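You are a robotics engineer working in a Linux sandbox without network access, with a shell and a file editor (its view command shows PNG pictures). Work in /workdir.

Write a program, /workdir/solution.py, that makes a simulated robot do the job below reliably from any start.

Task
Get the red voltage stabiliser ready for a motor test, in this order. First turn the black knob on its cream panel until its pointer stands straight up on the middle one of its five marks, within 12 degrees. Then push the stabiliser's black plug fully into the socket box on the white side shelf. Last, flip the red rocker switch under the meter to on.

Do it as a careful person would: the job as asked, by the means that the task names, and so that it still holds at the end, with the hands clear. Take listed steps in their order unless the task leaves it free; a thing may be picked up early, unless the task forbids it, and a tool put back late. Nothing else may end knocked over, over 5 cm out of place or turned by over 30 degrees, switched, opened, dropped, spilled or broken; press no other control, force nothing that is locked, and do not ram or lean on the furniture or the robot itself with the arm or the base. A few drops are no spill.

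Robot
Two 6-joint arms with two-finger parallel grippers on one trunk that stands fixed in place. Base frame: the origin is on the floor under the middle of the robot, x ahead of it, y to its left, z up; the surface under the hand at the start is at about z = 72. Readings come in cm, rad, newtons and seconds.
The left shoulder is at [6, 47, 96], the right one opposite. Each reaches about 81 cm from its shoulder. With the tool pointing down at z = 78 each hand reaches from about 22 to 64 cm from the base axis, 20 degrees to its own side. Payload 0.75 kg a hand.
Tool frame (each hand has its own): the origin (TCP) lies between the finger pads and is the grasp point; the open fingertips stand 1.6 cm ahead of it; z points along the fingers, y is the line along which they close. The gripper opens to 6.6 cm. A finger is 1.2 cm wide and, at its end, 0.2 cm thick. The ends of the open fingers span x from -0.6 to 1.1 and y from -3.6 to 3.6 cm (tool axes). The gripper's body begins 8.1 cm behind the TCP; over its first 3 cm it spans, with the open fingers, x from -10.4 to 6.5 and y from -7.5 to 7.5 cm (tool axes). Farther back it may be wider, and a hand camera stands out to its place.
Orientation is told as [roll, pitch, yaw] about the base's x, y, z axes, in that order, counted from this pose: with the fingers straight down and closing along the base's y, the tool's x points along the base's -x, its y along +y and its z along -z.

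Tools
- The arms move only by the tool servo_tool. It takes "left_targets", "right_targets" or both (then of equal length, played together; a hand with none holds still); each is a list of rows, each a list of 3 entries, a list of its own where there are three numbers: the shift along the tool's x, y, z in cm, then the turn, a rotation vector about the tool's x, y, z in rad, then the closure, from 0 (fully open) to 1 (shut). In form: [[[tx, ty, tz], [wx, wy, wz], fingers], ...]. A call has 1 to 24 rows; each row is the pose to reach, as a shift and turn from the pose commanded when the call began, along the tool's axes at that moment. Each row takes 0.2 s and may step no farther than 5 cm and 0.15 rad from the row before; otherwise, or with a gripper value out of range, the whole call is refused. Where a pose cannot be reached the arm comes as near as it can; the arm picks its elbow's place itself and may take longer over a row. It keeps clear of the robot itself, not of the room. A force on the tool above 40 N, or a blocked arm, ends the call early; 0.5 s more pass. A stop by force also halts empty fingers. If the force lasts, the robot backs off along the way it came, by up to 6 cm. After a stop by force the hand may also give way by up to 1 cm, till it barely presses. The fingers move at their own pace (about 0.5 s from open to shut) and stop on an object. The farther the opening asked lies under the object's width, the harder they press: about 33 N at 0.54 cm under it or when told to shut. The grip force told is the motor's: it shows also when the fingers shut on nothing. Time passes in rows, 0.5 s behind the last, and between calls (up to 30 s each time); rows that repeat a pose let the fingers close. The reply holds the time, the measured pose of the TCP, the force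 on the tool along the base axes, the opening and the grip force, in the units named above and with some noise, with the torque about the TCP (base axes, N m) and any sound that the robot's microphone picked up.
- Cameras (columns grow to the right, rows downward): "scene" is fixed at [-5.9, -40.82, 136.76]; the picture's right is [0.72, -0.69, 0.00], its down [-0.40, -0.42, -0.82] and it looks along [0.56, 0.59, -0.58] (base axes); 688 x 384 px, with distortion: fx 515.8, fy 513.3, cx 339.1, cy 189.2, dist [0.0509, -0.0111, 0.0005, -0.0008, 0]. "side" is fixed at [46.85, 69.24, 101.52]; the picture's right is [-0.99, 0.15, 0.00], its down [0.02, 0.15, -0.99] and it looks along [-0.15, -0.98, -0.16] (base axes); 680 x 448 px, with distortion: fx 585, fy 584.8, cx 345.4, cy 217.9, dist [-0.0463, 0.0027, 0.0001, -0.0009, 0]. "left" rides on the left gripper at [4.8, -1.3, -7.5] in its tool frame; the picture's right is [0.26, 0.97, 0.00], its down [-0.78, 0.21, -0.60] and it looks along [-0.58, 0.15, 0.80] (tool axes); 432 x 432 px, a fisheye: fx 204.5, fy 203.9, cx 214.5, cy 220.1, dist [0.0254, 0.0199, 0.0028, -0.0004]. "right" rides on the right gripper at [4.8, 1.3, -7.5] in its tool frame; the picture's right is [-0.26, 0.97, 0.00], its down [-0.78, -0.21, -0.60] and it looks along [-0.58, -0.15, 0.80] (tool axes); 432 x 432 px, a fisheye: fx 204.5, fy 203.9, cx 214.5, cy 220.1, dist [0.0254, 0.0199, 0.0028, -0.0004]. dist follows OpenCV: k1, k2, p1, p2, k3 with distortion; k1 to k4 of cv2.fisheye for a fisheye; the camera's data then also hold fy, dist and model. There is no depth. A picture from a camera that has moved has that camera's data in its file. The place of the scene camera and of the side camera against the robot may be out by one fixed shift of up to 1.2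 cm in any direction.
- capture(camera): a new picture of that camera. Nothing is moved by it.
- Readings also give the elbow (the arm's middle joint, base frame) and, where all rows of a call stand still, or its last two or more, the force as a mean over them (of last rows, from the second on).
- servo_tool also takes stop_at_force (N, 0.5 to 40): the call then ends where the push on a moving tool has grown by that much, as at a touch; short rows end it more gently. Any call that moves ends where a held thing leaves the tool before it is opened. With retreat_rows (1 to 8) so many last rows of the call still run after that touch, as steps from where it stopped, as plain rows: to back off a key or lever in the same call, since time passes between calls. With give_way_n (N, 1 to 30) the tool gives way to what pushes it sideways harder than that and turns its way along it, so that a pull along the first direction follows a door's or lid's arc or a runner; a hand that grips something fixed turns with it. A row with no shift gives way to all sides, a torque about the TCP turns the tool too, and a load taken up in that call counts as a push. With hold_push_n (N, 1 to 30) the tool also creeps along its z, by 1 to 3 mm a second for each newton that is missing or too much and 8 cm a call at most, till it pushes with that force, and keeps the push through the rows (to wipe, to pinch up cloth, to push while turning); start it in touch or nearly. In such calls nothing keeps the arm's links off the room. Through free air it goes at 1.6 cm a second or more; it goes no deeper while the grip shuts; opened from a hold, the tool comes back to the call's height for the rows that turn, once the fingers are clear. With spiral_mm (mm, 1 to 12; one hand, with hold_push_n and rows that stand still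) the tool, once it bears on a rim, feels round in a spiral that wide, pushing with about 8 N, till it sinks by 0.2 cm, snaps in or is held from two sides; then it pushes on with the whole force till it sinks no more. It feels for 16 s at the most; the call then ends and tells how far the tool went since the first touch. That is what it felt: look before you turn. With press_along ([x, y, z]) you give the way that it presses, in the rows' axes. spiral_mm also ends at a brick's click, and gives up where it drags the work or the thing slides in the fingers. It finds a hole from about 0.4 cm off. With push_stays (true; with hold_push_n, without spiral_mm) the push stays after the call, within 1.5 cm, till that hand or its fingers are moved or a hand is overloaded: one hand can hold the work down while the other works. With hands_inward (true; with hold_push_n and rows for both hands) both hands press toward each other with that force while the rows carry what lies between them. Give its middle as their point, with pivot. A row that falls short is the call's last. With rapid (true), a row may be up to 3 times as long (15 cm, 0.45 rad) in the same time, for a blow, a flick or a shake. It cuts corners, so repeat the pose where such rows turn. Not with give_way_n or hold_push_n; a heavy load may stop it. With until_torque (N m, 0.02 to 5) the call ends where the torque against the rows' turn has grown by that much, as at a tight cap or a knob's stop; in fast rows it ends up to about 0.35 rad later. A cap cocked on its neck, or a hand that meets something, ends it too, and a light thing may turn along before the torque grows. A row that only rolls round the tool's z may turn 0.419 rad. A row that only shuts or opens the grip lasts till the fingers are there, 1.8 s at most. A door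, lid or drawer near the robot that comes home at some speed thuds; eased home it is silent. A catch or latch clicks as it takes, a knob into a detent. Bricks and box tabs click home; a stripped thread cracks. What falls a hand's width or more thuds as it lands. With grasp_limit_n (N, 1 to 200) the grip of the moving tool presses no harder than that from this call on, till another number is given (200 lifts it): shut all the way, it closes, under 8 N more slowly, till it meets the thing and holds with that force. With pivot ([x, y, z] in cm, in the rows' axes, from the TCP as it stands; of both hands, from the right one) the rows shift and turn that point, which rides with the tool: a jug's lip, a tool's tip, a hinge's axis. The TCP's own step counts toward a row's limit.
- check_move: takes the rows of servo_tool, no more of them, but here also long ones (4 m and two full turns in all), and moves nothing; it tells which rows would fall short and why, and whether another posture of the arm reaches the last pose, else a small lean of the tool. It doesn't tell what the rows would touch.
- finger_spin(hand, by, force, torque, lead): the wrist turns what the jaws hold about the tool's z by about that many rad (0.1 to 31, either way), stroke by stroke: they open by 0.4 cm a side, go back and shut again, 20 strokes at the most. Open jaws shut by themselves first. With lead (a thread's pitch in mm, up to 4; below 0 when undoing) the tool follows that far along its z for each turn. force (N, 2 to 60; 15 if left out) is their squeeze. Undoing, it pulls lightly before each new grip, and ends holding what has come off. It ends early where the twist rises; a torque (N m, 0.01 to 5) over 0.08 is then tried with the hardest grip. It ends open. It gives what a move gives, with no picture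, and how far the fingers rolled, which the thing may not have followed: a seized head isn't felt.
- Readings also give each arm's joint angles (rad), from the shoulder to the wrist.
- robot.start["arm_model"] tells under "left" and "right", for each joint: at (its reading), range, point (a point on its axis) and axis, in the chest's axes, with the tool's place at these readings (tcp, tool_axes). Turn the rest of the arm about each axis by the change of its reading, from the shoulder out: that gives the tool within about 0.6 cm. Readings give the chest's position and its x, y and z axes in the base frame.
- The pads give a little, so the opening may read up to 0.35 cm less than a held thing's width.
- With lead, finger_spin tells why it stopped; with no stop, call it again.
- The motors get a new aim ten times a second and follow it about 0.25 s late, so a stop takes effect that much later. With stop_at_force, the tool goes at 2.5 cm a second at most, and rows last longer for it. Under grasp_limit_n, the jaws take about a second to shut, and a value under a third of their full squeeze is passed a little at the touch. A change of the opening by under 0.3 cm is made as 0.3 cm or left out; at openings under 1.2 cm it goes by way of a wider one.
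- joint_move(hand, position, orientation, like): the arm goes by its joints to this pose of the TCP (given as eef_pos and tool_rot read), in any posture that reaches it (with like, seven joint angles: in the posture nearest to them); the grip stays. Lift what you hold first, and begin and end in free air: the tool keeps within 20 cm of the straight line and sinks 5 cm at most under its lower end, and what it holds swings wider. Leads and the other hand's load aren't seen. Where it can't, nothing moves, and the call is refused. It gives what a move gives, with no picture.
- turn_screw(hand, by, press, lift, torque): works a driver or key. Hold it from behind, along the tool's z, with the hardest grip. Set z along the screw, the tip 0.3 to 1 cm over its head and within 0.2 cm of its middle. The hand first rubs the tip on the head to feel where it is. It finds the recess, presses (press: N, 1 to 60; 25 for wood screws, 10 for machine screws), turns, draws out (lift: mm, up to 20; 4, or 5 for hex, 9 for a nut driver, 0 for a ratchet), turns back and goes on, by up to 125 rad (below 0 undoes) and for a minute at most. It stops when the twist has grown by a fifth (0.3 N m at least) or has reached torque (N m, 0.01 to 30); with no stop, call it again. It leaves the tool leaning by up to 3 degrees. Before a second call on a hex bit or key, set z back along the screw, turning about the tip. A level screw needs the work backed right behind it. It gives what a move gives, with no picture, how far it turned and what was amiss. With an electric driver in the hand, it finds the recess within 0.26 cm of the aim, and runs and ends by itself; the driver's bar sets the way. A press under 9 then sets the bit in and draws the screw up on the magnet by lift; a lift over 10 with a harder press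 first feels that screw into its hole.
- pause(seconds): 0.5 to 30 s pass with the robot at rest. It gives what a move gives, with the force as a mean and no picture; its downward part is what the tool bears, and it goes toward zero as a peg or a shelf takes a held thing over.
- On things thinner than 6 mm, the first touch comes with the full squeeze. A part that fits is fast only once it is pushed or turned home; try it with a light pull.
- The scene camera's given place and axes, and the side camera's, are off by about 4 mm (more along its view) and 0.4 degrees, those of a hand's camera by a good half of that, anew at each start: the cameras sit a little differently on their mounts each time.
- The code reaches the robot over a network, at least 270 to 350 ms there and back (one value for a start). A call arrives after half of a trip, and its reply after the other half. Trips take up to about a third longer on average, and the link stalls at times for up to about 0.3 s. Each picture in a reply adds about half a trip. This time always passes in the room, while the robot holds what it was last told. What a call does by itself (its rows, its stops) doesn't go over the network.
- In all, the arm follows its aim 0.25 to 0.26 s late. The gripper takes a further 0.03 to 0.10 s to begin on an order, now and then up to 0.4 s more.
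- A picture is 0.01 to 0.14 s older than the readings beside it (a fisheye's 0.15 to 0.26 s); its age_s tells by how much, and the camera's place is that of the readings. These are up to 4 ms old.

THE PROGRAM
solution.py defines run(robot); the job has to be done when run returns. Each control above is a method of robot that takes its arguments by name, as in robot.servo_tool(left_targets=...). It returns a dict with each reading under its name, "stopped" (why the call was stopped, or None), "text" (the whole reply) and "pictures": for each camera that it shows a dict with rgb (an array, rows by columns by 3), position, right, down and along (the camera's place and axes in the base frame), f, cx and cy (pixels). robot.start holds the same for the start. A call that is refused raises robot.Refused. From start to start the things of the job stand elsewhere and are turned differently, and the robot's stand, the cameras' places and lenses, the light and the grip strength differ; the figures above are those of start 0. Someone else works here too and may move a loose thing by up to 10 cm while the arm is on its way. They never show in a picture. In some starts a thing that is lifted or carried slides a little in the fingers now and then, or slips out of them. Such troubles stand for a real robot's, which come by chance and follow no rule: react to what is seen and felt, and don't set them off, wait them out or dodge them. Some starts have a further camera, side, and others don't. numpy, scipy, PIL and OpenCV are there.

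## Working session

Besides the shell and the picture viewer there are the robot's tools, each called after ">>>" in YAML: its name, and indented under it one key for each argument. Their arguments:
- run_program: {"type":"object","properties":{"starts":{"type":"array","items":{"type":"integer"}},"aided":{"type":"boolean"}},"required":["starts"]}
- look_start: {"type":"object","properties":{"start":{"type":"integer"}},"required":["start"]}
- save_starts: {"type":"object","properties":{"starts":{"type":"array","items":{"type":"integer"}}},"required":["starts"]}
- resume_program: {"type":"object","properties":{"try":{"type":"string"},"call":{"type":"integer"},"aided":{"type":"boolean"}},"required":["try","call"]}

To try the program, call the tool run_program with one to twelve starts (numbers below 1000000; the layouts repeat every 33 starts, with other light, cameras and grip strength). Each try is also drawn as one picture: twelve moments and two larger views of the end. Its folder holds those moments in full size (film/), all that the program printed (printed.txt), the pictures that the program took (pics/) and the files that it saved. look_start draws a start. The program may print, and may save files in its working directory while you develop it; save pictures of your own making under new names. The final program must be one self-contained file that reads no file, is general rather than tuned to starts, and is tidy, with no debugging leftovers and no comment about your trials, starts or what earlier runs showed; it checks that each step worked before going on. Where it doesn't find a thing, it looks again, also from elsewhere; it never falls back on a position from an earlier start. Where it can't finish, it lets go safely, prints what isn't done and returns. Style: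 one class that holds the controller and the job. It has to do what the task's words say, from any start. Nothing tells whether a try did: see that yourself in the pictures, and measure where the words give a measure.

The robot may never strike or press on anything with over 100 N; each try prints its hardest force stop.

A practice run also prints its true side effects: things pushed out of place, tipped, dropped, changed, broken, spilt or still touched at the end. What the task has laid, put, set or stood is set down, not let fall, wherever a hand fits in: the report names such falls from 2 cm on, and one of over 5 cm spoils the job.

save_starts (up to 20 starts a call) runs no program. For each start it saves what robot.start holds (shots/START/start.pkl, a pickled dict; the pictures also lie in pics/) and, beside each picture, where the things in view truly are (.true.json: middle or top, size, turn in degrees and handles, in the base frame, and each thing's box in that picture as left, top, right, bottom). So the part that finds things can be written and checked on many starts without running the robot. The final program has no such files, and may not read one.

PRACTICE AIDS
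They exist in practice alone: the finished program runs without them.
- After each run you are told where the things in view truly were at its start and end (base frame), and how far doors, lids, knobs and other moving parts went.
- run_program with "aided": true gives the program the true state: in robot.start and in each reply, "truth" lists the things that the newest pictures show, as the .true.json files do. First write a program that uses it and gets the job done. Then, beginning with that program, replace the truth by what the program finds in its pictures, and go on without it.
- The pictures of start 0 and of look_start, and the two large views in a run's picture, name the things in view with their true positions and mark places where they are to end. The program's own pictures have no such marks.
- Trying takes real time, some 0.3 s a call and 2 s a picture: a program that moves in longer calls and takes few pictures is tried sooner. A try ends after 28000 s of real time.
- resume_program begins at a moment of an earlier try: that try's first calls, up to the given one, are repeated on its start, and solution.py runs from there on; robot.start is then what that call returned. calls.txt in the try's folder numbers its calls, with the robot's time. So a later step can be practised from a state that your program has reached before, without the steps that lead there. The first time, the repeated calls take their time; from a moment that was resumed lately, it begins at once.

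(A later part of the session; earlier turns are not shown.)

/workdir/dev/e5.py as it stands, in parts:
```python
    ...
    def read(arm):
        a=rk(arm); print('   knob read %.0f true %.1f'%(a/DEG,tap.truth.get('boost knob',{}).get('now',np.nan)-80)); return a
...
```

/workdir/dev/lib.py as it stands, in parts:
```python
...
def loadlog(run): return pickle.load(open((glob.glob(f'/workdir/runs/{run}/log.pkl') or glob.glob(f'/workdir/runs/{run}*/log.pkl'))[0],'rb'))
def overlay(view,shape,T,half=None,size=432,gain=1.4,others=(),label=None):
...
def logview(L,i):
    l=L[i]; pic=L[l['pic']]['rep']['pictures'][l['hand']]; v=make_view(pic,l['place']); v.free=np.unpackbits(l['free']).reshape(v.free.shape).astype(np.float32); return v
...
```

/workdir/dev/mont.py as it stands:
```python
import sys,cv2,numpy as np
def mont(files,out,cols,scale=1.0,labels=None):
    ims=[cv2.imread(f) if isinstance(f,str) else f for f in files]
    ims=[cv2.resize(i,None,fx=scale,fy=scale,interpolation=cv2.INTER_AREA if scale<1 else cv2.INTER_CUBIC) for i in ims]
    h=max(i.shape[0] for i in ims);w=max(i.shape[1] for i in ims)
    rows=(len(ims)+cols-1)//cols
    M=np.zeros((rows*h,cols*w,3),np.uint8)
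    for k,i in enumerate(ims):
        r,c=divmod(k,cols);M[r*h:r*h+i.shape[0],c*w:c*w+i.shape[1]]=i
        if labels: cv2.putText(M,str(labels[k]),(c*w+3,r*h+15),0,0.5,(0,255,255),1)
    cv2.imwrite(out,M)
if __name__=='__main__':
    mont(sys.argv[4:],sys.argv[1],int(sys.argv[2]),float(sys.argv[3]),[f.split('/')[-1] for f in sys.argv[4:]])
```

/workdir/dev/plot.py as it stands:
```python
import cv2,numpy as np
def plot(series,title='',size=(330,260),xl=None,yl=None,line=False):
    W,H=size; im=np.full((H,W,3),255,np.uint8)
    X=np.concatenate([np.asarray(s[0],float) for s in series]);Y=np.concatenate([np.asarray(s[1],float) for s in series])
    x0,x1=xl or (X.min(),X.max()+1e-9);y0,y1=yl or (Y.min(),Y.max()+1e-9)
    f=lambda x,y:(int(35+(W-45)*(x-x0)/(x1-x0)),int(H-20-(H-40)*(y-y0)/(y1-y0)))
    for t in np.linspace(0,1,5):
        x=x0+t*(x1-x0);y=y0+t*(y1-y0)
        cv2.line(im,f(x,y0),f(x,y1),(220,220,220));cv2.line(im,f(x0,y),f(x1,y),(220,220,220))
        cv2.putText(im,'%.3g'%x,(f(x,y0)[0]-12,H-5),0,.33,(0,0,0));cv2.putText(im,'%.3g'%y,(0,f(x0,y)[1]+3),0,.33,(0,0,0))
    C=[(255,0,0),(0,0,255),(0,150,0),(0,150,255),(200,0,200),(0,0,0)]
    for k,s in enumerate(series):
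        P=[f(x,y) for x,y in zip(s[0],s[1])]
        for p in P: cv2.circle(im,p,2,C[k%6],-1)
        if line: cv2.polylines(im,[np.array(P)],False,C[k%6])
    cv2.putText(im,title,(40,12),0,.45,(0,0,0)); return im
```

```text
Trouble: there is no place to set the plug down
Not done: the plug isn't in
Not done: the switch isn't on
SUM {'turn_knob': 2, 'find_plug': 2, 'confirm_plug': 2, 'restand_plug': 1, 'take_plug': 2, 'push_plug': 4, 'press_rocker': 0}

start 105: the program ran to its end; ended at 205 s after 86 calls; force stops 0; side effects: none; picture: runs/030_start105/film.png
truly, at the start (base frame, cm): boost knob middle [44.1, -12.6, 79.6], turned to 0.0 degrees (shut 0.0, open 160.0); stabiliser plug middle [40.5, -4.7, 74.0], turned 175.0 degrees; socket middle [57.3, 13.4, 72.5], turned 45.0 degrees; stabiliser switch middle [51.9, -4.0, 75.6], turned to -12.0 degrees (shut -12.0, open 12.0); stabiliser cord middle [53.0, 9.0, 72.8]; voltage stabiliser middle [58.6, -19.3, 80.6], turned 50.0 degrees; purple slot pick middle [44.4, -23.1, 73.0], turned 140.0 degrees; bearing cup middle [41.9, -30.9, 72.8], turned 45.0 degrees; wooden tool handle middle [48.3, -29.1, 73.3], turned 146.0 degrees; insulation film square middle [25.2, -32.3, 72.0], its own corners [[26.6, -33.2, 72.0], [26.2, -31.0, 72.0], [23.9, -31.4, 72.0], [24.3, -33.7, 72.0]], 100% lying open; insulation film square middle [27.4, -35.6, 72.0], its own corners [[27.5, -37.2, 72.0], [29.0, -35.5, 72.0], [27.2, -33.9, 72.0], [25.7, -35.7, 72.0]], 100% lying open; insulation film square middle [22.7, -34.9, 72.0], its own corners [[23.7, -36.2, 72.0], [24.0, -33.9, 72.0], [21.6, -33.6, 72.0], [21.4, -35.9, 72.0]], 100% lying open; insulation film square middle [24.8, -38.1, 72.0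], its own corners [[24.5, -39.7, 72.0], [26.4, -38.5, 72.0], [25.2, -36.5, 72.0], [23.2, -37.7, 72.0]], 100% lying open; capacitor with a cream lead middle [55.7, -34.0, 73.5], turned 146.0 degrees; insulation film square middle [20.1, -37.4, 72.0], its own corners [[20.8, -38.9, 72.0], [21.7, -36.8, 72.0], [19.5, -35.9, 72.0], [18.6, -38.0, 72.0]], 100% lying open; gas lighter middle [53.7, -39.1, 72.6], turned 7.0 degrees
truly, at the end (base frame, cm): boost knob middle [44.1, -12.6, 79.6], turned to 80.0 degrees (shut 0.0, open 160.0); stabiliser plug middle [56.6, 14.1, 73.9], turned -135.0 degrees; socket middle [57.3, 13.4, 72.5], turned 45.0 degrees; stabiliser switch middle [51.9, -4.0, 75.8], turned to 12.0 degrees (shut -12.0, open 12.0); insulation film square middle [24.8, -38.1, 72.0], its own corners [[24.5, -39.7, 72.0], [26.4, -38.5, 72.0], [25.2, -36.5, 72.0], [23.2, -37.7, 72.0]], 100% lying open; insulation film square middle [27.4, -35.6, 72.0], its own corners [[27.5, -37.2, 72.0], [29.0, -35.5, 72.0], [27.2, -33.9, 72.0], [25.7, -35.7, 72.0]], 100% lying open; insulation film square middle [22.7, -34.9, 72.0], its own corners [[23.7, -36.2, 72.0], [24.0, -33.9, 72.0], [21.6, -33.6, 72.0], [21.4, -35.9, 72.0]], 100% lying open; insulation film square middle [22.3, -40.7, 72.0], its own corners [[21.5, -42.1, 72.0], [23.7, -41.5, 72.0], [23.1, -39.2, 72.0], [20.8, -39.8, 72.0]], 100% lying open; insulation film square middle [25.2, -32.3, 72.0], its own corners [[26.6, -33.2, 72.0], [26.2, -31.0, 72.0], [23.9, -31.4, 72.0], [24.3, -33.7, 72.0]], 100% lying open; insulation film square middle [20.1, -37.4, 72.0], its own corners [[20.8, -38.9, 72.0], [21.7, -36.8, 72.0], [19.5, -35.9, 72.0], [18.6, -38.0, 72.0]], 100% lying open; ball bearing middle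 [17.7, -42.1, 72.5], turned 45.0 degrees; ball bearing middle [15.5, -46.0, 72.5], turned 45.0 degrees; bearing cup middle [41.9, -30.9, 72.8], turned 45.0 degrees; small motor rotor middle [44.9, -44.3, 74.0], turned 107.0 degrees; wooden tool handle middle [48.3, -29.1, 73.3], turned 146.0 degrees; purple slot pick middle [44.4, -23.1, 73.0], turned 140.0 degrees
truly, parts that move: boost knob turns from 0 (shut) to 160 (open) degrees: 0 at the start, 0 to 80 on the way, 80 at the end; stabiliser switch turns from -12 (shut) to 12 (open) degrees: -12 at the start, -12 to 12 on the way, 12 at the end; voltmeter needle turns from 0 (shut) to 90 (open) degrees: -0 at the start, -0 to 64.8 on the way, 64.6 at the end; lighter button slides from 0 (shut) to 4 (open) mm: -0 at the start, -0 to -0 on the way, -0 at the end
SUM {'turn_knob': 2, 'find_plug': 1, 'confirm_plug': 1, 'restand_plug': 0, 'take_plug': 1, 'push_plug': 1, 'press_rocker': 1}

start 114: the program ran to its end; ended at 206 s after 84 calls; force stops 0; side effects: none; picture: runs/030_start114/film.png
truly, at the start (base frame, cm): boost knob middle [44.1, -12.6, 79.6], turned to 0.0 degrees (shut 0.0, open 160.0); stabiliser plug middle [38.9, -3.1, 73.9], turned 15.0 degrees; socket middle [57.3, 13.4, 72.5], turned 45.0 degrees; stabiliser switch middle [51.9, -4.0, 75.6], turned to -12.0 degrees (shut -12.0, open 12.0); voltage stabiliser middle [58.6, -19.3, 80.6], turned 50.0 degrees; purple slot pick middle [44.4, -23.1, 73.0], turned 140.0 degrees; bearing cup middle [41.9, -30.9, 72.8], turned 45.0 degrees; wooden tool handle middle [48.3, -29.1, 73.3], turned 146.0 degrees; insulation film square middle [25.2, -32.3, 72.0], its own corners [[26.6, -33.2, 72.0], [26.2, -31.0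, 72.0], [23.9, -31.4, 72.0], [24.3, -33.7, 72.0]], 100% lying open; insulation film square middle [27.4, -35.6, 72.0], its own corners [[27.5, -37.2, 72.0], [29.0, -35.5, 72.0], [27.2, -33.9, 72.0], [25.7, -35.7, 72.0]], 100% lying open; insulation film square middle [22.7, -34.9, 72.0], its own corners [[23.7, -36.2, 72.0], [24.0, -33.9, 72.0], [21.6, -33.6, 72.0], [21.4, -35.9, 72.0]], 100% lying open; stabiliser cord middle [54.6, -3.4, 74.5]; insulation film square middle [24.8, -38.1, 72.0], its own corners [[24.5, -39.7, 72.0], [26.4, -38.5, 72.0], [25.2, -36.5, 72.0], [23.2, -37.7, 72.0]], 100% lying open; capacitor with a cream lead middle [55.7, -34.0, 73.5], turned 146.0 degrees; insulation film square middle [20.1, -37.4, 72.0], its own corners [[20.8, -38.9, 72.0], [21.7, -36.8, 72.0], [19.5, -35.9, 72.0], [18.6, -38.0, 72.0]], 100% lying open; gas lighter middle [53.7, -39.1, 72.6], turned 7.0 degrees
truly, at the end (base frame, cm): boost knob middle [44.0, -12.7, 79.6], turned to 80.0 degrees (shut 0.0, open 160.0); stabiliser plug middle [57.9, 12.7, 73.9], turned 45.0 degrees; socket middle [57.3, 13.4, 72.5], turned 45.0 degrees; stabiliser switch middle [51.9, -4.1, 75.8], turned to 12.0 degrees (shut -12.0, open 12.0); insulation film square middle [24.8, -38.1, 72.0], its own corners [[24.5, -39.7, 72.0], [26.4, -38.5, 72.0], [25.2, -36.5, 72.0], [23.2, -37.7, 72.0]], 100% lying open; insulation film square middle [27.4, -35.6, 72.0], its own corners [[27.5, -37.2, 72.0], [29.0, -35.5, 72.0], [27.2, -33.9, 72.0], [25.7, -35.7, 72.0]], 100% lying open; insulation film square middle [22.3, -40.7, 72.0], its own corners [[21.5, -42.1, 72.0], [23.7, -41.5, 72.0], [23.1, -39.2, 72.0], [20.8, -39.8, 72.0]], 100% lying open; insulation film square middle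 [22.7, -34.9, 72.0], its own corners [[23.7, -36.2, 72.0], [24.0, -33.9, 72.0], [21.6, -33.6, 72.0], [21.4, -35.9, 72.0]], 100% lying open; insulation film square middle [25.2, -32.3, 72.0], its own corners [[26.6, -33.2, 72.0], [26.2, -31.0, 72.0], [23.9, -31.4, 72.0], [24.3, -33.7, 72.0]], 100% lying open; insulation film square middle [20.1, -37.4, 72.0], its own corners [[20.8, -38.9, 72.0], [21.7, -36.8, 72.0], [19.5, -35.9, 72.0], [18.6, -38.0, 72.0]], 100% lying open; ball bearing middle [17.7, -42.1, 72.5], turned 45.0 degrees; ball bearing middle [15.5, -46.0, 72.5], turned 45.0 degrees; bearing cup middle [41.9, -30.9, 72.8], turned 45.0 degrees; small motor rotor middle [44.9, -44.3, 74.0], turned 107.0 degrees; wooden tool handle middle [48.3, -29.1, 73.3], turned 146.0 degrees; purple slot pick middle [44.4, -23.1, 73.0], turned 140.0 degrees
truly, parts that move: boost knob turns from 0 (shut) to 160 (open) degrees: 0 at the start, 0 to 80 on the way, 80 at the end; stabiliser switch turns from -12 (shut) to 12 (open) degrees: -12 at the start, -12 to 12 on the way, 12 at the end; voltmeter needle turns from 0 (shut) to 90 (open) degrees: -0 at the start, -0 to 66.2 on the way, 64.6 at the end; lighter button slides from 0 (shut) to 4 (open) mm: -0 at the start, -0 to -0 on the way, -0 at the end
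SUM {'turn_knob': 2, 'find_plug': 1, 'confirm_plug': 1, 'restand_plug': 0, 'take_plug': 1, 'push_plug': 1, 'press_rocker': 1}

start 116: the program ran to its end; ended at 442 s after 178 calls; force stops 1, the hardest at 40 N; side effects: none; picture: runs/030_start116/film.png
truly, at the start (base frame, cm): boost knob middle [40.1, 12.3, 79.6], turned to 0.0 degrees (shut 0.0, open 160.0); stabiliser plug middle [28.6, 25.6, 74.0], turned 75.0 degrees; socket middle [31.0, 40.0, 72.5], turned 90.0 degrees; stabiliser switch middle [39.5, 23.9, 75.6], turned to -12.0 degrees (shut -12.0, open 12.0); purple slot pick middle [47.7, 5.1, 73.0], turned -175.0 degrees; insulation film square middle [40.7, -15.0, 72.0], its own corners [[42.3, -14.7, 72.0], [40.4, -13.4, 72.0], [39.1, -15.3, 72.0], [41.0, -16.6, 72.0]], 100% lying open; stabiliser cord middle [42.9, 32.4, 71.8]; bearing cup middle [51.5, -2.2, 72.8], turned 90.0 degrees; insulation film square middle [44.5, -15.8, 72.0], its own corners [[45.8, -16.9, 72.0], [45.6, -14.6, 72.0], [43.2, -14.7, 72.0], [43.4, -17.0, 72.0]], 100% lying open; insulation film square middle [40.7, -18.6, 72.0], its own corners [[42.4, -18.8, 72.0], [40.9, -17.0, 72.0], [39.0, -18.4, 72.0], [40.5, -20.2, 72.0]], 100% lying open; wooden tool handle middle [54.7, 3.6, 73.3], turned -169.0 degrees; voltage stabiliser middle [55.1, 17.8, 80.6], turned 95.0 degrees; insulation film square middle [44.5, -19.4, 72.0], its own corners [[45.4, -20.8, 72.0], [45.9, -18.5, 72.0], [43.6, -18.0, 72.0], [43.1, -20.2, 72.0]], 100% lying open; insulation film square middle [40.7, -22.2, 72.0], its own corners [[42.2, -22.8, 72.0], [41.4, -20.7, 72.0], [39.2, -21.6, 72.0], [40.0, -23.7, 72.0]], 100% lying open; insulation film square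 middle [44.5, -23.0, 72.0], its own corners [[45.0, -24.6, 72.0], [46.1, -22.6, 72.0], [44.0, -21.4, 72.0], [42.9, -23.4, 72.0]], 100% lying open; ball bearing middle [42.3, -27.3, 72.5], turned 90.0 degrees
truly, at the end (base frame, cm): boost knob middle [40.1, 12.3, 79.6], turned to 80.0 degrees (shut 0.0, open 160.0); stabiliser plug middle [30.1, 40.1, 73.9], turned -93.0 degrees; socket middle [31.0, 40.0, 72.5], turned 90.0 degrees; stabiliser switch middle [39.5, 23.9, 75.8], turned to 12.0 degrees (shut -12.0, open 12.0); voltmeter needle middle [39.5, 21.2, 82.7], turned to 64.6 degrees (shut 0.0, open 90.0); fibre slot wedge middle [40.8, -36.1, 72.1], turned 104.0 degrees; fibre slot wedge middle [42.7, -36.5, 72.1], turned 96.0 degrees; shallow liner tin middle [43.5, -44.0, 73.1], turned 90.0 degrees; stabiliser cord middle [38.6, 39.8, 72.2]; ball bearing middle [43.5, -31.5, 72.5], turned 90.0 degrees; fibre slot wedge middle [44.6, -36.1, 72.1], turned 88.0 degrees; ball bearing middle [42.3, -27.3, 72.5], turned 90.0 degrees; fibre slot wedge middle [46.5, -36.5, 72.1], turned 80.0 degrees; insulation film square middle [40.7, -22.2, 72.0], its own corners [[42.2, -22.8, 72.0], [41.4, -20.7, 72.0], [39.2, -21.6, 72.0], [40.0, -23.7, 72.0]], 100% lying open; insulation film square middle [44.5, -23.0, 72.0], its own corners [[45.0, -24.6, 72.0], [46.1, -22.6, 72.0], [44.0, -21.4, 72.0], [42.9, -23.4, 72.0]], 100% lying open; insulation film square middle [40.7, -18.6, 72.0], its own corners [[42.4, -18.8, 72.0], [40.9, -17.0, 72.0], [39.0, -18.4, 72.0], [40.5, -20.2, 72.0]], 100% lying open
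truly, parts that move: boost knob turns from 0 (shut) to 160 (open) degrees: 0 at the start, 0 to 80 on the way, 80 at the end; stabiliser switch turns from -12 (shut) to 12 (open) degrees: -12 at the start, -12 to 12 on the way, 12 at the end; voltmeter needle turns from 0 (shut) to 90 (open) degrees: -0 at the start, -0 to 64.6 on the way, 64.6 at the end; lighter button slides from 0 (shut) to 4 (open) mm: -0 at the start, -0 to -0 on the way, -0 at the end
SUM {'turn_knob': 2, 'find_plug': 3, 'confirm_plug': 3, 'restand_plug': 2, 'take_plug': 3, 'push_plug': 1, 'press_rocker': 1}

start 122: the program ran to its end; ended at 225 s after 98 calls; force stops 1, the hardest at 40 N; side effects: none; picture: runs/030_start122/film.png
truly, at the start (base frame, cm): boost knob middle [40.5, -16.1, 79.6], turned to 0.0 degrees (shut 0.0, open 160.0); stabiliser plug middle [36.4, -4.5, 74.0], turned -75.0 degrees; socket middle [53.7, 9.9, 72.5], turned 45.0 degrees; stabiliser switch middle [48.4, -7.6, 75.6], turned to -12.0 degrees (shut -12.0, open 12.0); voltage stabiliser middle [55.1, -22.8, 80.6], turned 50.0 degrees; purple slot pick middle [40.9, -26.6, 73.0], turned 140.0 degrees; stabiliser cord middle [48.7, -5.9, 74.0]; wooden tool handle middle [44.7, -32.6, 73.3], turned 146.0 degrees; bearing cup middle [38.4, -34.5, 72.8], turned 45.0 degrees; insulation film square middle [21.7, -35.9, 72.0], its own corners [[23.1, -36.8, 72.0], [22.7, -34.5, 72.0], [20.3, -34.9, 72.0], [20.7, -37.2, 72.0]], 100% lying open; capacitor with a cream lead middle [52.2, -37.6, 73.5], turned 146.0 degrees; lighter button middle [46.4, -42.5, 72.6], slid to -0.0 (shut 0.0, open 0.4); insulation film square middle [23.8, -39.1, 72.0], its own corners [[24.0, -40.8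, 72.0], [25.5, -39.0, 72.0], [23.7, -37.5, 72.0], [22.2, -39.2, 72.0]], 100% lying open; gas lighter middle [50.2, -42.7, 72.6], turned 7.0 degrees; insulation film square middle [19.2, -38.4, 72.0], its own corners [[20.2, -39.7, 72.0], [20.5, -37.4, 72.0], [18.1, -37.1, 72.0], [17.8, -39.4, 72.0]], 100% lying open; insulation film square middle [21.3, -41.7, 72.0], its own corners [[20.9, -43.3, 72.0], [22.9, -42.1, 72.0], [21.6, -40.0, 72.0], [19.7, -41.2, 72.0]], 100% lying open
truly, at the end (base frame, cm): boost knob middle [40.5, -16.1, 79.6], turned to 80.0 degrees (shut 0.0, open 160.0); stabiliser plug middle [53.1, 10.6, 73.9], turned -136.0 degrees; socket middle [53.7, 9.9, 72.5], turned 45.0 degrees; stabiliser switch middle [48.4, -7.6, 75.8], turned to 12.0 degrees (shut -12.0, open 12.0); insulation film square middle [23.8, -39.1, 72.0], its own corners [[24.0, -40.8, 72.0], [25.5, -39.0, 72.0], [23.7, -37.5, 72.0], [22.2, -39.2, 72.0]], 100% lying open; insulation film square middle [21.7, -35.9, 72.0], its own corners [[23.1, -36.8, 72.0], [22.7, -34.5, 72.0], [20.3, -34.9, 72.0], [20.7, -37.2, 72.0]], 100% lying open; insulation film square middle [21.3, -41.7, 72.0], its own corners [[20.9, -43.3, 72.0], [22.9, -42.1, 72.0], [21.6, -40.0, 72.0], [19.7, -41.2, 72.0]], 100% lying open; insulation film square middle [19.2, -38.4, 72.0], its own corners [[20.2, -39.7, 72.0], [20.5, -37.4, 72.0], [18.1, -37.1, 72.0], [17.8, -39.4, 72.0]], 100% lying open; bearing cup middle [38.4, -34.5, 72.8], turned 45.0 degrees; insulation film square middle [18.7, -44.2, 72.0], its own corners [[17.9, -45.7, 72.0], [20.2, -45.1, 72.0], [19.5, -42.7, 72.0], [17.3, -43.3, 72.0]], 100% lying open; insulation film square middle [16.6, -40.9, 72.0], its own corners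 [[17.2, -42.5, 72.0], [18.2, -40.4, 72.0], [16.0, -39.4, 72.0], [15.0, -41.5, 72.0]], 100% lying open; ball bearing middle [14.1, -45.7, 72.5], turned 45.0 degrees; small motor rotor middle [41.4, -47.9, 74.0], turned 107.0 degrees; wooden tool handle middle [44.7, -32.6, 73.3], turned 146.0 degrees; purple slot pick middle [40.9, -26.6, 73.0], turned 140.0 degrees; ball bearing middle [12.0, -49.5, 72.5], turned 45.0 degrees
truly, parts that move: boost knob turns from 0 (shut) to 160 (open) degrees: 0 at the start, 0 to 81.2 on the way, 80 at the end; stabiliser switch turns from -12 (shut) to 12 (open) degrees: -12 at the start, -12 to 12 on the way, 12 at the end; lighter button slides from 0 (shut) to 4 (open) mm: -0 at the start, -0 to -0 on the way, -0 at the end; voltmeter needle turns from 0 (shut) to 90 (open) degrees: -0 at the start, -0 to 64.6 on the way, 64.6 at the end
SUM {'turn_knob': 2, 'find_plug': 1, 'confirm_plug': 1, 'restand_plug': 0, 'take_plug': 1, 'push_plug': 1, 'press_rocker': 1}

start 128: the program ran to its end; ended at 218 s after 90 calls; force stops 0; side effects: none; picture: runs/030_start128/film.png
truly, at the start (base frame, cm): boost knob middle [40.5, -16.1, 79.6], turned to 0.0 degrees (shut 0.0, open 160.0); stabiliser plug middle [33.6, -11.6, 74.0], turned -103.0 degrees; socket middle [53.7, 9.9, 72.5], turned 45.0 degrees; stabiliser switch middle [48.4, -7.6, 75.6], turned to -12.0 degrees (shut -12.0, open 12.0); voltage stabiliser middle [55.1, -22.8, 80.6], turned 50.0 degrees; purple slot pick middle [40.9, -26.6, 73.0], turned 140.0 degrees; stabiliser cord middle [36.7, 3.8, 72.3]; wooden tool handle middle [44.7, -32.6, 73.3], turned 146.0 degrees; bearing cup middle [38.4, -34.5, 72.8], turned 45.0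 degrees; steel pin middle [41.5, -40.5, 72.1], turned 45.0 degrees; insulation film square middle [21.7, -35.9, 72.0], its own corners [[23.1, -36.8, 72.0], [22.7, -34.5, 72.0], [20.3, -34.9, 72.0], [20.7, -37.2, 72.0]], 100% lying open; lighter button middle [46.4, -42.5, 72.6], slid to -0.0 (shut 0.0, open 0.4); insulation film square middle [23.8, -39.1, 72.0], its own corners [[24.0, -40.8, 72.0], [25.5, -39.0, 72.0], [23.7, -37.5, 72.0], [22.2, -39.2, 72.0]], 100% lying open; gas lighter middle [50.2, -42.7, 72.6], turned 7.0 degrees; insulation film square middle [19.2, -38.4, 72.0], its own corners [[20.2, -39.7, 72.0], [20.5, -37.4, 72.0], [18.1, -37.1, 72.0], [17.8, -39.4, 72.0]], 100% lying open; insulation film square middle [21.3, -41.7, 72.0], its own corners [[20.9, -43.3, 72.0], [22.9, -42.1, 72.0], [21.6, -40.0, 72.0], [19.7, -41.2, 72.0]], 100% lying open
truly, at the end (base frame, cm): boost knob middle [40.5, -16.1, 79.6], turned to 80.0 degrees (shut 0.0, open 160.0); stabiliser plug middle [53.1, 10.6, 73.9], turned -135.0 degrees; socket middle [53.7, 9.9, 72.5], turned 45.0 degrees; stabiliser switch middle [48.3, -7.6, 75.8], turned to 12.0 degrees (shut -12.0, open 12.0); insulation film square middle [23.8, -39.1, 72.0], its own corners [[24.0, -40.8, 72.0], [25.5, -39.0, 72.0], [23.7, -37.5, 72.0], [22.2, -39.2, 72.0]], 100% lying open; insulation film square middle [21.7, -35.9, 72.0], its own corners [[23.1, -36.8, 72.0], [22.7, -34.5, 72.0], [20.3, -34.9, 72.0], [20.7, -37.2, 72.0]], 100% lying open; insulation film square middle [21.3, -41.7, 72.0], its own corners [[20.9, -43.3, 72.0], [22.9, -42.1, 72.0], [21.6, -40.0, 72.0], [19.7, -41.2, 72.0]], 100% lying open; insulation film square middle [19.2, -38.4, 72.0], its own corners [[20.2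, -39.7, 72.0], [20.5, -37.4, 72.0], [18.1, -37.1, 72.0], [17.8, -39.4, 72.0]], 100% lying open; bearing cup middle [38.4, -34.5, 72.8], turned 45.0 degrees; insulation film square middle [18.7, -44.2, 72.0], its own corners [[17.9, -45.7, 72.0], [20.2, -45.1, 72.0], [19.5, -42.7, 72.0], [17.3, -43.3, 72.0]], 100% lying open; insulation film square middle [16.6, -40.9, 72.0], its own corners [[17.2, -42.5, 72.0], [18.2, -40.4, 72.0], [16.0, -39.4, 72.0], [15.0, -41.5, 72.0]], 100% lying open; ball bearing middle [14.1, -45.7, 72.5], turned 45.0 degrees; small motor rotor middle [41.4, -47.9, 74.0], turned 107.0 degrees; wooden tool handle middle [44.7, -32.6, 73.3], turned 146.0 degrees; purple slot pick middle [40.9, -26.6, 73.0], turned 140.0 degrees; ball bearing middle [12.0, -49.5, 72.5], turned 45.0 degrees
truly, parts that move: boost knob turns from 0 (shut) to 160 (open) degrees: 0 at the start, 0 to 80.9 on the way, 80 at the end; stabiliser switch turns from -12 (shut) to 12 (open) degrees: -12 at the start, -12 to 12 on the way, 12 at the end; lighter button slides from 0 (shut) to 4 (open) mm: -0 at the start, -0 to -0 on the way, -0 at the end; voltmeter needle turns from 0 (shut) to 90 (open) degrees: -0 at the start, -0 to 64.6 on the way, 64.6 at the end
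SUM {'turn_knob': 2, 'find_plug': 1, 'confirm_plug': 1, 'restand_plug': 0, 'take_plug': 1, 'push_plug': 1, 'press_rocker': 1}

start 129: the program ran to its end; ended at 215 s after 91 calls; force stops 0; side effects: none; picture: runs/030_start129/film.png
truly, at the start (base frame, cm): boost knob middle [40.5, -16.1, 79.6], turned to 0.0 degrees (shut 0.0, open 160.0); stabiliser plug middle [41.4, -3.6, 74.0], turned -138.0 degrees; socket middle [53.7, 9.9, 72.5], turned 45.0 degrees; stabiliser switch middle [48.4, -7.6, 75.6], turned to -12.0 degrees (shut -12.0, open 12.0); voltage stabiliser middle [55.1, -22.8, 80.6], turned 50.0 degrees; purple slot pick middle [40.9, -26.6, 73.0], turned 140.0 degrees; wooden tool handle middle [44.7, -32.6, 73.3], turned 146.0 degrees; bearing cup middle [38.4, -34.5, 72.8], turned 45.0 degrees; stabiliser cord middle [53.7, 0.7, 71.8]; insulation film square middle [21.7, -35.9, 72.0], its own corners [[23.1, -36.8, 72.0], [22.7, -34.5, 72.0], [20.3, -34.9, 72.0], [20.7, -37.2, 72.0]], 100% lying open; insulation film square middle [23.8, -39.1, 72.0], its own corners [[24.0, -40.8, 72.0], [25.5, -39.0, 72.0], [23.7, -37.5, 72.0], [22.2, -39.2, 72.0]], 100% lying open; insulation film square middle [19.2, -38.4, 72.0], its own corners [[20.2, -39.7, 72.0], [20.5, -37.4, 72.0], [18.1, -37.1, 72.0], [17.8, -39.4, 72.0]], 100% lying open; insulation film square middle [21.3, -41.7, 72.0], its own corners [[20.9, -43.3, 72.0], [22.9, -42.1, 72.0], [21.6, -40.0, 72.0], [19.7, -41.2, 72.0]], 100% lying open; green wire offcut middle [46.4, -46.2, 72.1], turned 45.0 degrees; small motor rotor middle [41.4, -47.9, 74.0], turned 107.0 degrees; insulation film square middle [16.6, -40.9, 72.0], its own corners [[17.2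, -42.5, 72.0], [18.2, -40.4, 72.0], [16.0, -39.4, 72.0], [15.0, -41.5, 72.0]], 100% lying open
truly, at the end (base frame, cm): boost knob middle [40.5, -16.1, 79.6], turned to 80.0 degrees (shut 0.0, open 160.0); stabiliser plug middle [53.1, 10.5, 73.9], turned -134.0 degrees; socket middle [53.7, 9.9, 72.5], turned 45.0 degrees; stabiliser switch middle [48.4, -7.6, 75.8], turned to 12.0 degrees (shut -12.0, open 12.0); insulation film square middle [23.8, -39.1, 72.0], its own corners [[24.0, -40.8, 72.0], [25.5, -39.0, 72.0], [23.7, -37.5, 72.0], [22.2, -39.2, 72.0]], 100% lying open; insulation film square middle [21.7, -35.9, 72.0], its own corners [[23.1, -36.8, 72.0], [22.7, -34.5, 72.0], [20.3, -34.9, 72.0], [20.7, -37.2, 72.0]], 100% lying open; insulation film square middle [21.3, -41.7, 72.0], its own corners [[20.9, -43.3, 72.0], [22.9, -42.1, 72.0], [21.6, -40.0, 72.0], [19.7, -41.2, 72.0]], 100% lying open; insulation film square middle [19.2, -38.4, 72.0], its own corners [[20.2, -39.7, 72.0], [20.5, -37.4, 72.0], [18.1, -37.1, 72.0], [17.8, -39.4, 72.0]], 100% lying open; insulation film square middle [18.7, -44.2, 72.0], its own corners [[17.9, -45.7, 72.0], [20.2, -45.1, 72.0], [19.5, -42.7, 72.0], [17.3, -43.3, 72.0]], 100% lying open; bearing cup middle [38.4, -34.5, 72.8], turned 45.0 degrees; insulation film square middle [16.6, -40.9, 72.0], its own corners [[17.2, -42.5, 72.0], [18.2, -40.4, 72.0], [16.0, -39.4, 72.0], [15.0, -41.5, 72.0]], 100% lying open; ball bearing middle [14.1, -45.7, 72.5], turned 45.0 degrees; small motor rotor middle [41.4, -47.9, 74.0], turned 107.0 degrees; wooden tool handle middle [44.7, -32.6, 73.3], turned 146.0 degrees; purple slot pick middle [40.9, -26.6, 73.0], turned 140.0 degrees; ball bearing middle [12.0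, -49.5, 72.5], turned 45.0 degrees
truly, parts that move: boost knob turns from 0 (shut) to 160 (open) degrees: 0 at the start, 0 to 80.6 on the way, 80 at the end; stabiliser switch turns from -12 (shut) to 12 (open) degrees: -12 at the start, -12 to 12 on the way, 12 at the end; voltmeter needle turns from 0 (shut) to 90 (open) degrees: -0 at the start, -0 to 64.6 on the way, 64.6 at the end
SUM {'turn_knob': 2, 'find_plug': 1, 'confirm_plug': 1, 'restand_plug': 0, 'take_plug': 1, 'push_plug': 1, 'press_rocker': 1}

start 131: the program ran to its end; ended at 1045 s after 297 calls; force stops 1, the hardest at 40 N; side effects: none; picture: runs/030_start131/film.png
truly, at the start (base frame, cm): boost knob middle [44.1, -12.6, 79.6], turned to 0.0 degrees (shut 0.0, open 160.0); stabiliser plug middle [32.6, -0.9, 74.0], turned 94.0 degrees; socket middle [57.3, 13.4, 72.5], turned 45.0 degrees; stabiliser switch middle [51.9, -4.0, 75.6], turned to -12.0 degrees (shut -12.0, open 12.0); voltage stabiliser middle [58.6, -19.3, 80.6], turned 50.0 degrees; purple slot pick middle [44.4, -23.1, 73.0], turned 140.0 degrees; bearing cup middle [41.9, -30.9, 72.8], turned 45.0 degrees; wooden tool handle middle [48.3, -29.1, 73.3], turned 146.0 degrees; insulation film square middle [25.2, -32.3, 72.0], its own corners [[26.6, -33.2, 72.0], [26.2, -31.0, 72.0], [23.9, -31.4, 72.0], [24.3, -33.7, 72.0]], 100% lying open; steel pin middle [45.1, -37.0, 72.1], turned 45.0 degrees; insulation film square middle [27.4, -35.6, 72.0], its own corners [[27.5, -37.2, 72.0], [29.0, -35.5, 72.0], [27.2, -33.9, 72.0], [25.7, -35.7, 72.0]], 100% lying open; stabiliser cord middle [51.7, 7.8, 73.0]; insulation film square middle [22.7, -34.9, 72.0], its own corners [[23.7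, -36.2, 72.0], [24.0, -33.9, 72.0], [21.6, -33.6, 72.0], [21.4, -35.9, 72.0]], 100% lying open; insulation film square middle [24.8, -38.1, 72.0], its own corners [[24.5, -39.7, 72.0], [26.4, -38.5, 72.0], [25.2, -36.5, 72.0], [23.2, -37.7, 72.0]], 100% lying open; capacitor with a cream lead middle [55.7, -34.0, 73.5], turned 146.0 degrees; gas lighter middle [53.7, -39.1, 72.6], turned 7.0 degrees
truly, at the end (base frame, cm): boost knob middle [44.1, -12.6, 79.6], turned to 80.0 degrees (shut 0.0, open 160.0); stabiliser plug middle [53.9, 6.2, 71.4], turned 49.0 degrees; socket middle [57.3, 13.4, 72.5], turned 45.0 degrees; stabiliser switch middle [51.9, -4.0, 75.6], turned to -12.0 degrees (shut -12.0, open 12.0); insulation film square middle [24.8, -38.1, 72.0], its own corners [[24.5, -39.7, 72.0], [26.4, -38.5, 72.0], [25.2, -36.5, 72.0], [23.2, -37.7, 72.0]], 100% lying open; insulation film square middle [27.4, -35.6, 72.0], its own corners [[27.5, -37.2, 72.0], [29.0, -35.5, 72.0], [27.2, -33.9, 72.0], [25.7, -35.7, 72.0]], 100% lying open; insulation film square middle [22.3, -40.7, 72.0], its own corners [[21.5, -42.1, 72.0], [23.7, -41.5, 72.0], [23.1, -39.2, 72.0], [20.8, -39.8, 72.0]], 100% lying open; insulation film square middle [22.7, -34.9, 72.0], its own corners [[23.7, -36.2, 72.0], [24.0, -33.9, 72.0], [21.6, -33.6, 72.0], [21.4, -35.9, 72.0]], 100% lying open; insulation film square middle [25.2, -32.3, 72.0], its own corners [[26.6, -33.2, 72.0], [26.2, -31.0, 72.0], [23.9, -31.4, 72.0], [24.3, -33.7, 72.0]], 100% lying open; insulation film square middle [20.1, -37.4, 72.0], its own corners [[20.8, -38.9, 72.0], [21.7, -36.8, 72.0], [19.5, -35.9, 72.0], [18.6, -38.0, 72.0]], 100% lying open; ball bearing middle [17.7, -42.1, 72.5], turned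 45.0 degrees; ball bearing middle [15.5, -46.0, 72.5], turned 45.0 degrees; bearing cup middle [41.9, -30.9, 72.8], turned 45.0 degrees; small motor rotor middle [44.9, -44.3, 74.0], turned 107.0 degrees; wooden tool handle middle [48.3, -29.1, 73.3], turned 146.0 degrees; purple slot pick middle [44.4, -23.1, 73.0], turned 140.0 degrees
truly, parts that move: boost knob turns from 0 (shut) to 160 (open) degrees: 0 at the start, 0 to 81 on the way, 80 at the end; stabiliser switch turns from -12 (shut) to 12 (open) degrees: -12 at the start, -12 to -12 on the way, -12 at the end; voltmeter needle turns from 0 (shut) to 90 (open) degrees: -0 at the start, -0 to -0 on the way, -0 at the end; lighter button slides from 0 (shut) to 4 (open) mm: -0 at the start, -0 to -0 on the way, -0 at the end
Trouble: the plug doesn't go home
Trouble: the plug is out of reach
Trouble: the plug is out of reach
Trouble: the plug is out of reach
Trouble: the plug is out of reach
Trouble: the plug is out of reach
Trouble: the plug is out of reach
Trouble: the plug is out of reach
Trouble: the plug is out of reach
Trouble: the plug is out of reach
Trouble: the plug is out of reach
Trouble: the plug is out of reach
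Trouble: the plug is out of reach
Trouble: the plug is out of reach
Not done: the plug isn't in
Not done: the switch isn't on
SUM {'turn_knob': 2, 'find_plug': 15, 'confirm_plug': 23, 'restand_plug': 14, 'take_plug': 2, 'push_plug': 4, 'press_rocker': 0}
```

```bash
cd /workdir; sed -n '/> take_plug/,/Trouble/p' runs/030_start131/trace.txt | head -60; cat dev/p1.py; python dev/p1.py 030_start131; python dev/p1.py 030_start102
```

```text
> take_plug left 6.6 call 43
   fit#61 plug q=0.72 moved [-0.07  0.05  0.02] [ 2.6 -1.7  1.2]
   fit#64 plug q=0.73 moved [ 0.05 -0.02 -0.05] [ 0.1 -0.6 -0. ]
> stand_plug left call 50
> plug_in call 56
> find_plug left call 58
   fit#78 plug q=0.82 moved [0.03 0.02 0.03] [-1.   0.8  0.4]
   fit#79 plug q=0.39 moved [ 0.02 -0.03  0.01] [ 0.3  0.6 -0.7]
   fit#80 plug q=0.78 moved [0.08 0.07 0.14] [ 1.2  1.7 -0.4]
   fit#81 plug q=0.44 moved [-0.78 -0.33  0.08] [ 2.7  0.3 -5.7]
   fit#82 plug q=0.48 moved [-0.12  0.15  0.01] [-0.3  0.2  0.6]
> confirm_plug left call 60
   fit#85 plug q=0.82 moved [0. 0. 0.] [-0.3  0.3  0.1]
   fit#86 plug q=0.73 moved [-0.04 -0.05 -0.21] [-2.9 -1.   0.8]
   fit#87 plug q=0.73 moved [-0.  0.  0.] [-0.8  0.7  0.8]
   fit#88 plug q=0.61 moved [ 0.08  0.12 -0.27] [1.4 1.9 2.3]
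> take_plug left call 62
   fit#91 plug q=0.70 moved [-0.07 -0.03 -0.06] [ 2.1 -1.5  1.1]
   fit#94 plug q=0.72 moved [ 0.1  -0.15 -0.07] [ 2.   0.5 -0.1]
   fit#99 plug q=0.75 moved [0.02 0.19 0.19] [ 0.1 -0.7  0.5]
   fit#103 plug q=0.83 moved [ 0.04 -0.09 -0.09] [ 1.2 -0.3 -0.1]
   fit#104 socket q=0.76 moved [ 0.02  0.06 -0.03] [-0.2  0.  -0.2]
   fit#110 plug q=0.84 moved [ 0.03 -0.01 -0.  ] [ 0.2 -0.5 -0. ]
   fit#111 socket q=0.73 moved [ 0.02 -0.01 -0.01] [0.1 0.1 0. ]
> push_plug left call 78
   fit#132 plug q=0.87 moved [0.04 0.01 0.11] [ 1.8  0.1 -0.2]
   fit#133 socket q=0.74 moved [ 0.02 -0.01  0.01] [-0.1 -0.  -0.1]
   fit#139 plug q=0.87 moved [0.03 0.   0.  ] [ 0.2  0.  -0.1]
   fit#140 socket q=0.75 moved [ 0.03 -0.02 -0.01] [-0.1  0.2  0. ]
> push_plug left call 103
   [call 114 servo_tool stopped: stopped in row 5 (left hand): the force on the tool passed its limit at 40 N (the readings are from after the stop); the commanded pose is now the measured one]
   fit#165 plug q=0.91 moved [0.02 0.1  0.12] [ 1.7 -0.  -0.3]
   fit#166 socket q=0.76 moved [-0.   -0.08 -0.03] [ 0.1 -0.1 -0. ]
   fit#171 plug q=0.88 moved [0.01 0.   0.  ] [ 0.1 -0.2 -0.2]
   fit#172 socket q=0.73 moved [-0.01 -0.05 -0.02] [ 0.  -0.1 -0.2]
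> push_plug left call 131
   fit#193 plug q=0.79 moved [0.06 0.02 0.09] [-4.9 -0.6 -1. ]
   fit#194 socket q=0.74 moved [ 0.01  0.02 -0.01] [-0.2  0.1 -0.1]
   fit#197 plug q=0.82 moved [ 0.06 -0.    0.01] [ 0.4 -0.8 -0.8]
   fit#198 socket q=0.74 moved [ 0.03 -0.02 -0.  ] [-0.   0.1 -0.1]
> push_plug left call 153
Trouble: the plug doesn't go home
exec(open('dev/lib.py').read())
import re
for d in sorted(glob.glob('runs/02[0-9]_start*')):
    if not any(os.path.basename(d).startswith(p) for p in sys.argv[1:]): continue
    t=open(d+('/trace.txt' if os.path.exists(d+'/trace.txt') else '/printed.txt')).read(); calls=[int(x) for x in re.findall(r'> push_plug left call (\d+)',t)]
    L=loadlog(os.path.basename(d)); C=[l for l in L if 'call' in l]; arm=describe_arm(L[0]['rep'],'left'); off=L[-1]['offset'][0]
    for c in calls:
        q=np.delete(C[c+1]['rep']['left_joint angles'],2)*arm.sign
        seq=[]
        k=c+1; snap=False
        while C[k]['call']!='capture':
            r=C[k]['rep']; 
            if r['left_opening']>4: break
            s='snap' in r['text']; snap|=s
            seq.append('%.1f/%d%s%s'%(r['left_eef_pos'][2]-C[c+1]['rep']['left_eef_pos'][2],r['left_contact_force'][2],'S' if s else '','!' if r['stopped'] else ''))
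            if s: break
            k+=1
        p=[t for t in C[c]['rep'].get('truth') or [] if t['name']=='stabiliser plug']
        print(os.path.basename(d),c,'q3 %.2f q4 %.2f (true %.2f)'%(q[3],q[4],q[4]+off[4]),'yaw',round(p[0]['yaw']) if p else None,' '.join(seq))
```

View /workdir/runs/030_start131/film.png

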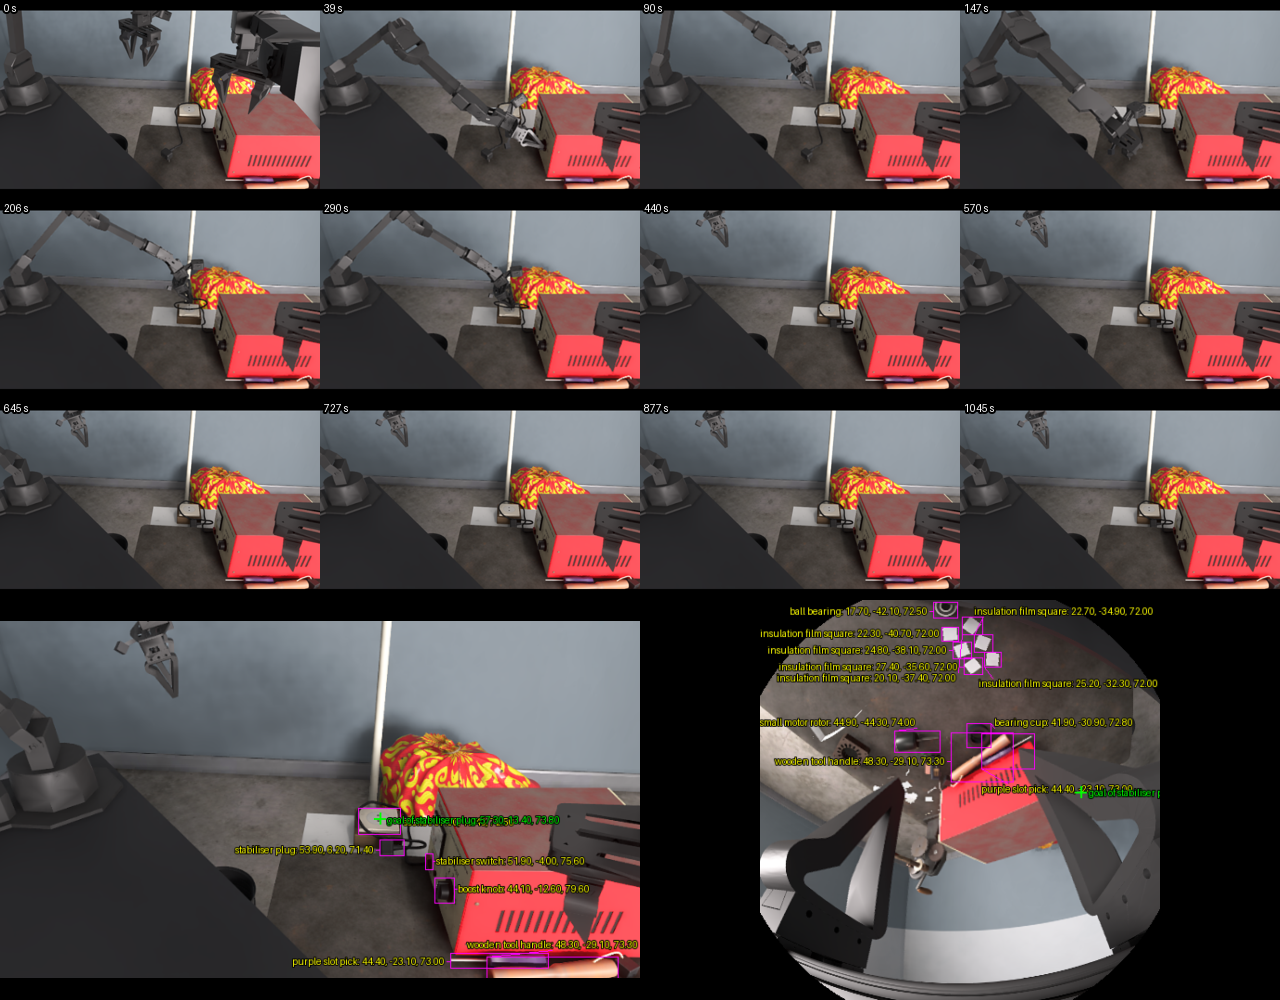

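```bash
cd /workdir && sed -i "s#runs/02\[0-9\]_start\*#runs/0[2-9][0-9]_start*#" dev/p1.py && python dev/p1.py 030_start131 030_start102; grep -n "socket q\|push_plug" runs/030_start102/trace.txt; python - <<'E'
exec(open('dev/lib.py').read())
ims=[]
for run in ('030_start131','030_start102'):
    L=loadlog(run); ids=[i for i,l in enumerate(L) if l.get('fit')=='socket_shape']
    for i in [ids[1],ids[2],ids[3],ids[-3],ids[-1]]:
        ims.append(overlay(logview(L,i),socket_shape,L[i]['T'],size=380,gain=1.5,half=110,label='%s %d'%(run,i)))
mont(ims,'dev/m.png',5)
E
```

```text
030_start102 81 q3 -0.61 q4 0.31 (true 0.30) yaw None 0.0/7 -1.1/7 -1.4/11 -1.5/17 -1.5/19 -2.1/3! -1.2/-12 -2.0/1 -1.5/8 -1.4/9 -1.4/11 -1.5/5 -1.4/-11 1.3/-12 1.8/4 1.5/5
030_start102 101 q3 -1.34 q4 0.22 (true 0.21) yaw None 0.0/8 -1.2/11 -0.3/-13 -0.7/6 -1.3/0 -0.9/5 -0.9/-3 -1.6/20 -1.7/22 -1.8/22 -2.1/17 -2.0/-15 -2.1/-14 -1.9/-7 -2.0/9 -2.0/-12 -2.0/-14 -2.0/-14 0.2/-14 1.1/-13 1.6/-14 1.4/-4
030_start102 128 q3 -2.35 q4 0.38 (true 0.37) yaw None 0.0/7 0.1/-12 0.4/-13 -0.6/8 -1.0/11 -1.1/18 -1.2/18 -1.3/20 -1.5/11 -1.0/-13 -1.0/-12 -1.4/5 -1.0/8 -1.0/8 -1.0/-7 -1.2/-12 1.4/-13 1.8/-11
030_start102 153 q3 -2.29 q4 0.34 (true 0.33) yaw None 0.0/9 -0.8/9 -1.0/-11 -1.5/11 -1.5/4 -1.5/13 -1.5/14 -1.5/18 -1.6/17 -1.5/-11 -1.5/-13 -1.5/8 -1.5/9 -1.5/9 -1.5/-11 -1.5/-10 0.4/-14 0.7/-14 0.7/-12 0.8/-14 0.8/-13 1.4/2
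030_start131 78 q3 -0.37 q4 0.41 (true 0.42) yaw None 0.0/6 -0.0/5 -1.0/7 -1.0/-2 -1.3/11 -1.5/13 -1.6/14 -1.8/14 -1.9/17 -2.1/15 -1.3/-8 -1.6/6 -1.8/6 -1.8/7 -1.8/7 -1.3/-8 -1.7/-3 0.7/-10 1.4/-9
030_start131 103 q3 -0.42 q4 0.36 (true 0.38) yaw None 0.0/4 -0.9/6 -0.9/7 -0.8/-9 -0.8/6 -1.1/8 -1.4/11 -1.5/16 -1.6/21 -1.6/23 -1.6/5! -1.5/13 -0.7/-10 -0.9/4 -0.5/4 -0.5/4 -0.5/5 -1.1/4 -0.5/-11 3.1/-10 2.6/4 1.6/4 1.4/-4
030_start131 131 q3 -0.52 q4 0.30 (true 0.32) yaw None 0.0/5 -0.6/8 -0.8/5 -1.0/-5 -1.2/10 -1.4/12 -1.5/10 -1.6/14 -1.8/15 -1.8/19 -0.8/-11 -1.5/16 -1.4/10 -1.4/8 -1.4/8 -1.0/-10 -1.4/6 1.8/-11 1.4/4
030_start131 153 q3 -0.35 q4 0.43 (true 0.44) yaw None 0.0/5 0.0/-5 -0.6/7 -0.8/-4 -1.0/8 -1.3/7 -1.5/10 -1.5/15 -1.5/17 -1.5/20 -0.5/-11 -1.1/7 -1.2/6 -1.4/11 -1.4/15 -1.4/-1 -0.6/-11 2.7/-10 1.4/4 -1.1/7 -1.1/-4
15:   fit#51 socket q=0.73 moved [ 0.2  -0.1   0.15] [-0.2  0.3  0.5]
16:   fit#54 socket q=0.77 moved [ 0.08 -0.02  0.05] [-0.1  0.5  0.2]
47:   fit#111 socket q=0.80 moved [0.09 0.1  0.06] [ 0.  -0.1  0.1]
49:   fit#116 socket q=0.79 moved [ 0.03  0.01 -0.02] [0.3 0.1 0.2]
50:> push_plug left call 81
53:   fit#135 socket q=0.77 moved [0.02 0.05 0.04] [-0.1 -0.1  0. ]
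55:   fit#140 socket q=0.74 moved [ 0.01  0.02 -0.04] [0.3 0.  0.3]
56:> push_plug left call 101
58:   fit#165 socket q=0.74 moved [-0.01  0.01 -0.01] [0.  0.2 0.3]
60:   fit#171 socket q=0.71 moved [-0.07  0.03 -0.01] [-0.  -0.5  0.1]
61:> push_plug left call 128
63:   fit#192 socket q=0.71 moved [-0.04  0.01 -0.01] [ 0.1 -0.3  0.3]
65:   fit#196 socket q=0.74 moved [-0.05  0.08  0.06] [ 0.1 -0.5  0.3]
67:   fit#202 socket q=0.67 moved [-0.04  0.03  0.02] [-0.2 -0.5  0. ]
68:> push_plug left call 153
101:SUM {'turn_knob': 2, 'find_plug': 2, 'confirm_plug': 2, 'restand_plug': 1, 'take_plug': 2, 'push_plug': 4, 'press_rocker': 0}
```

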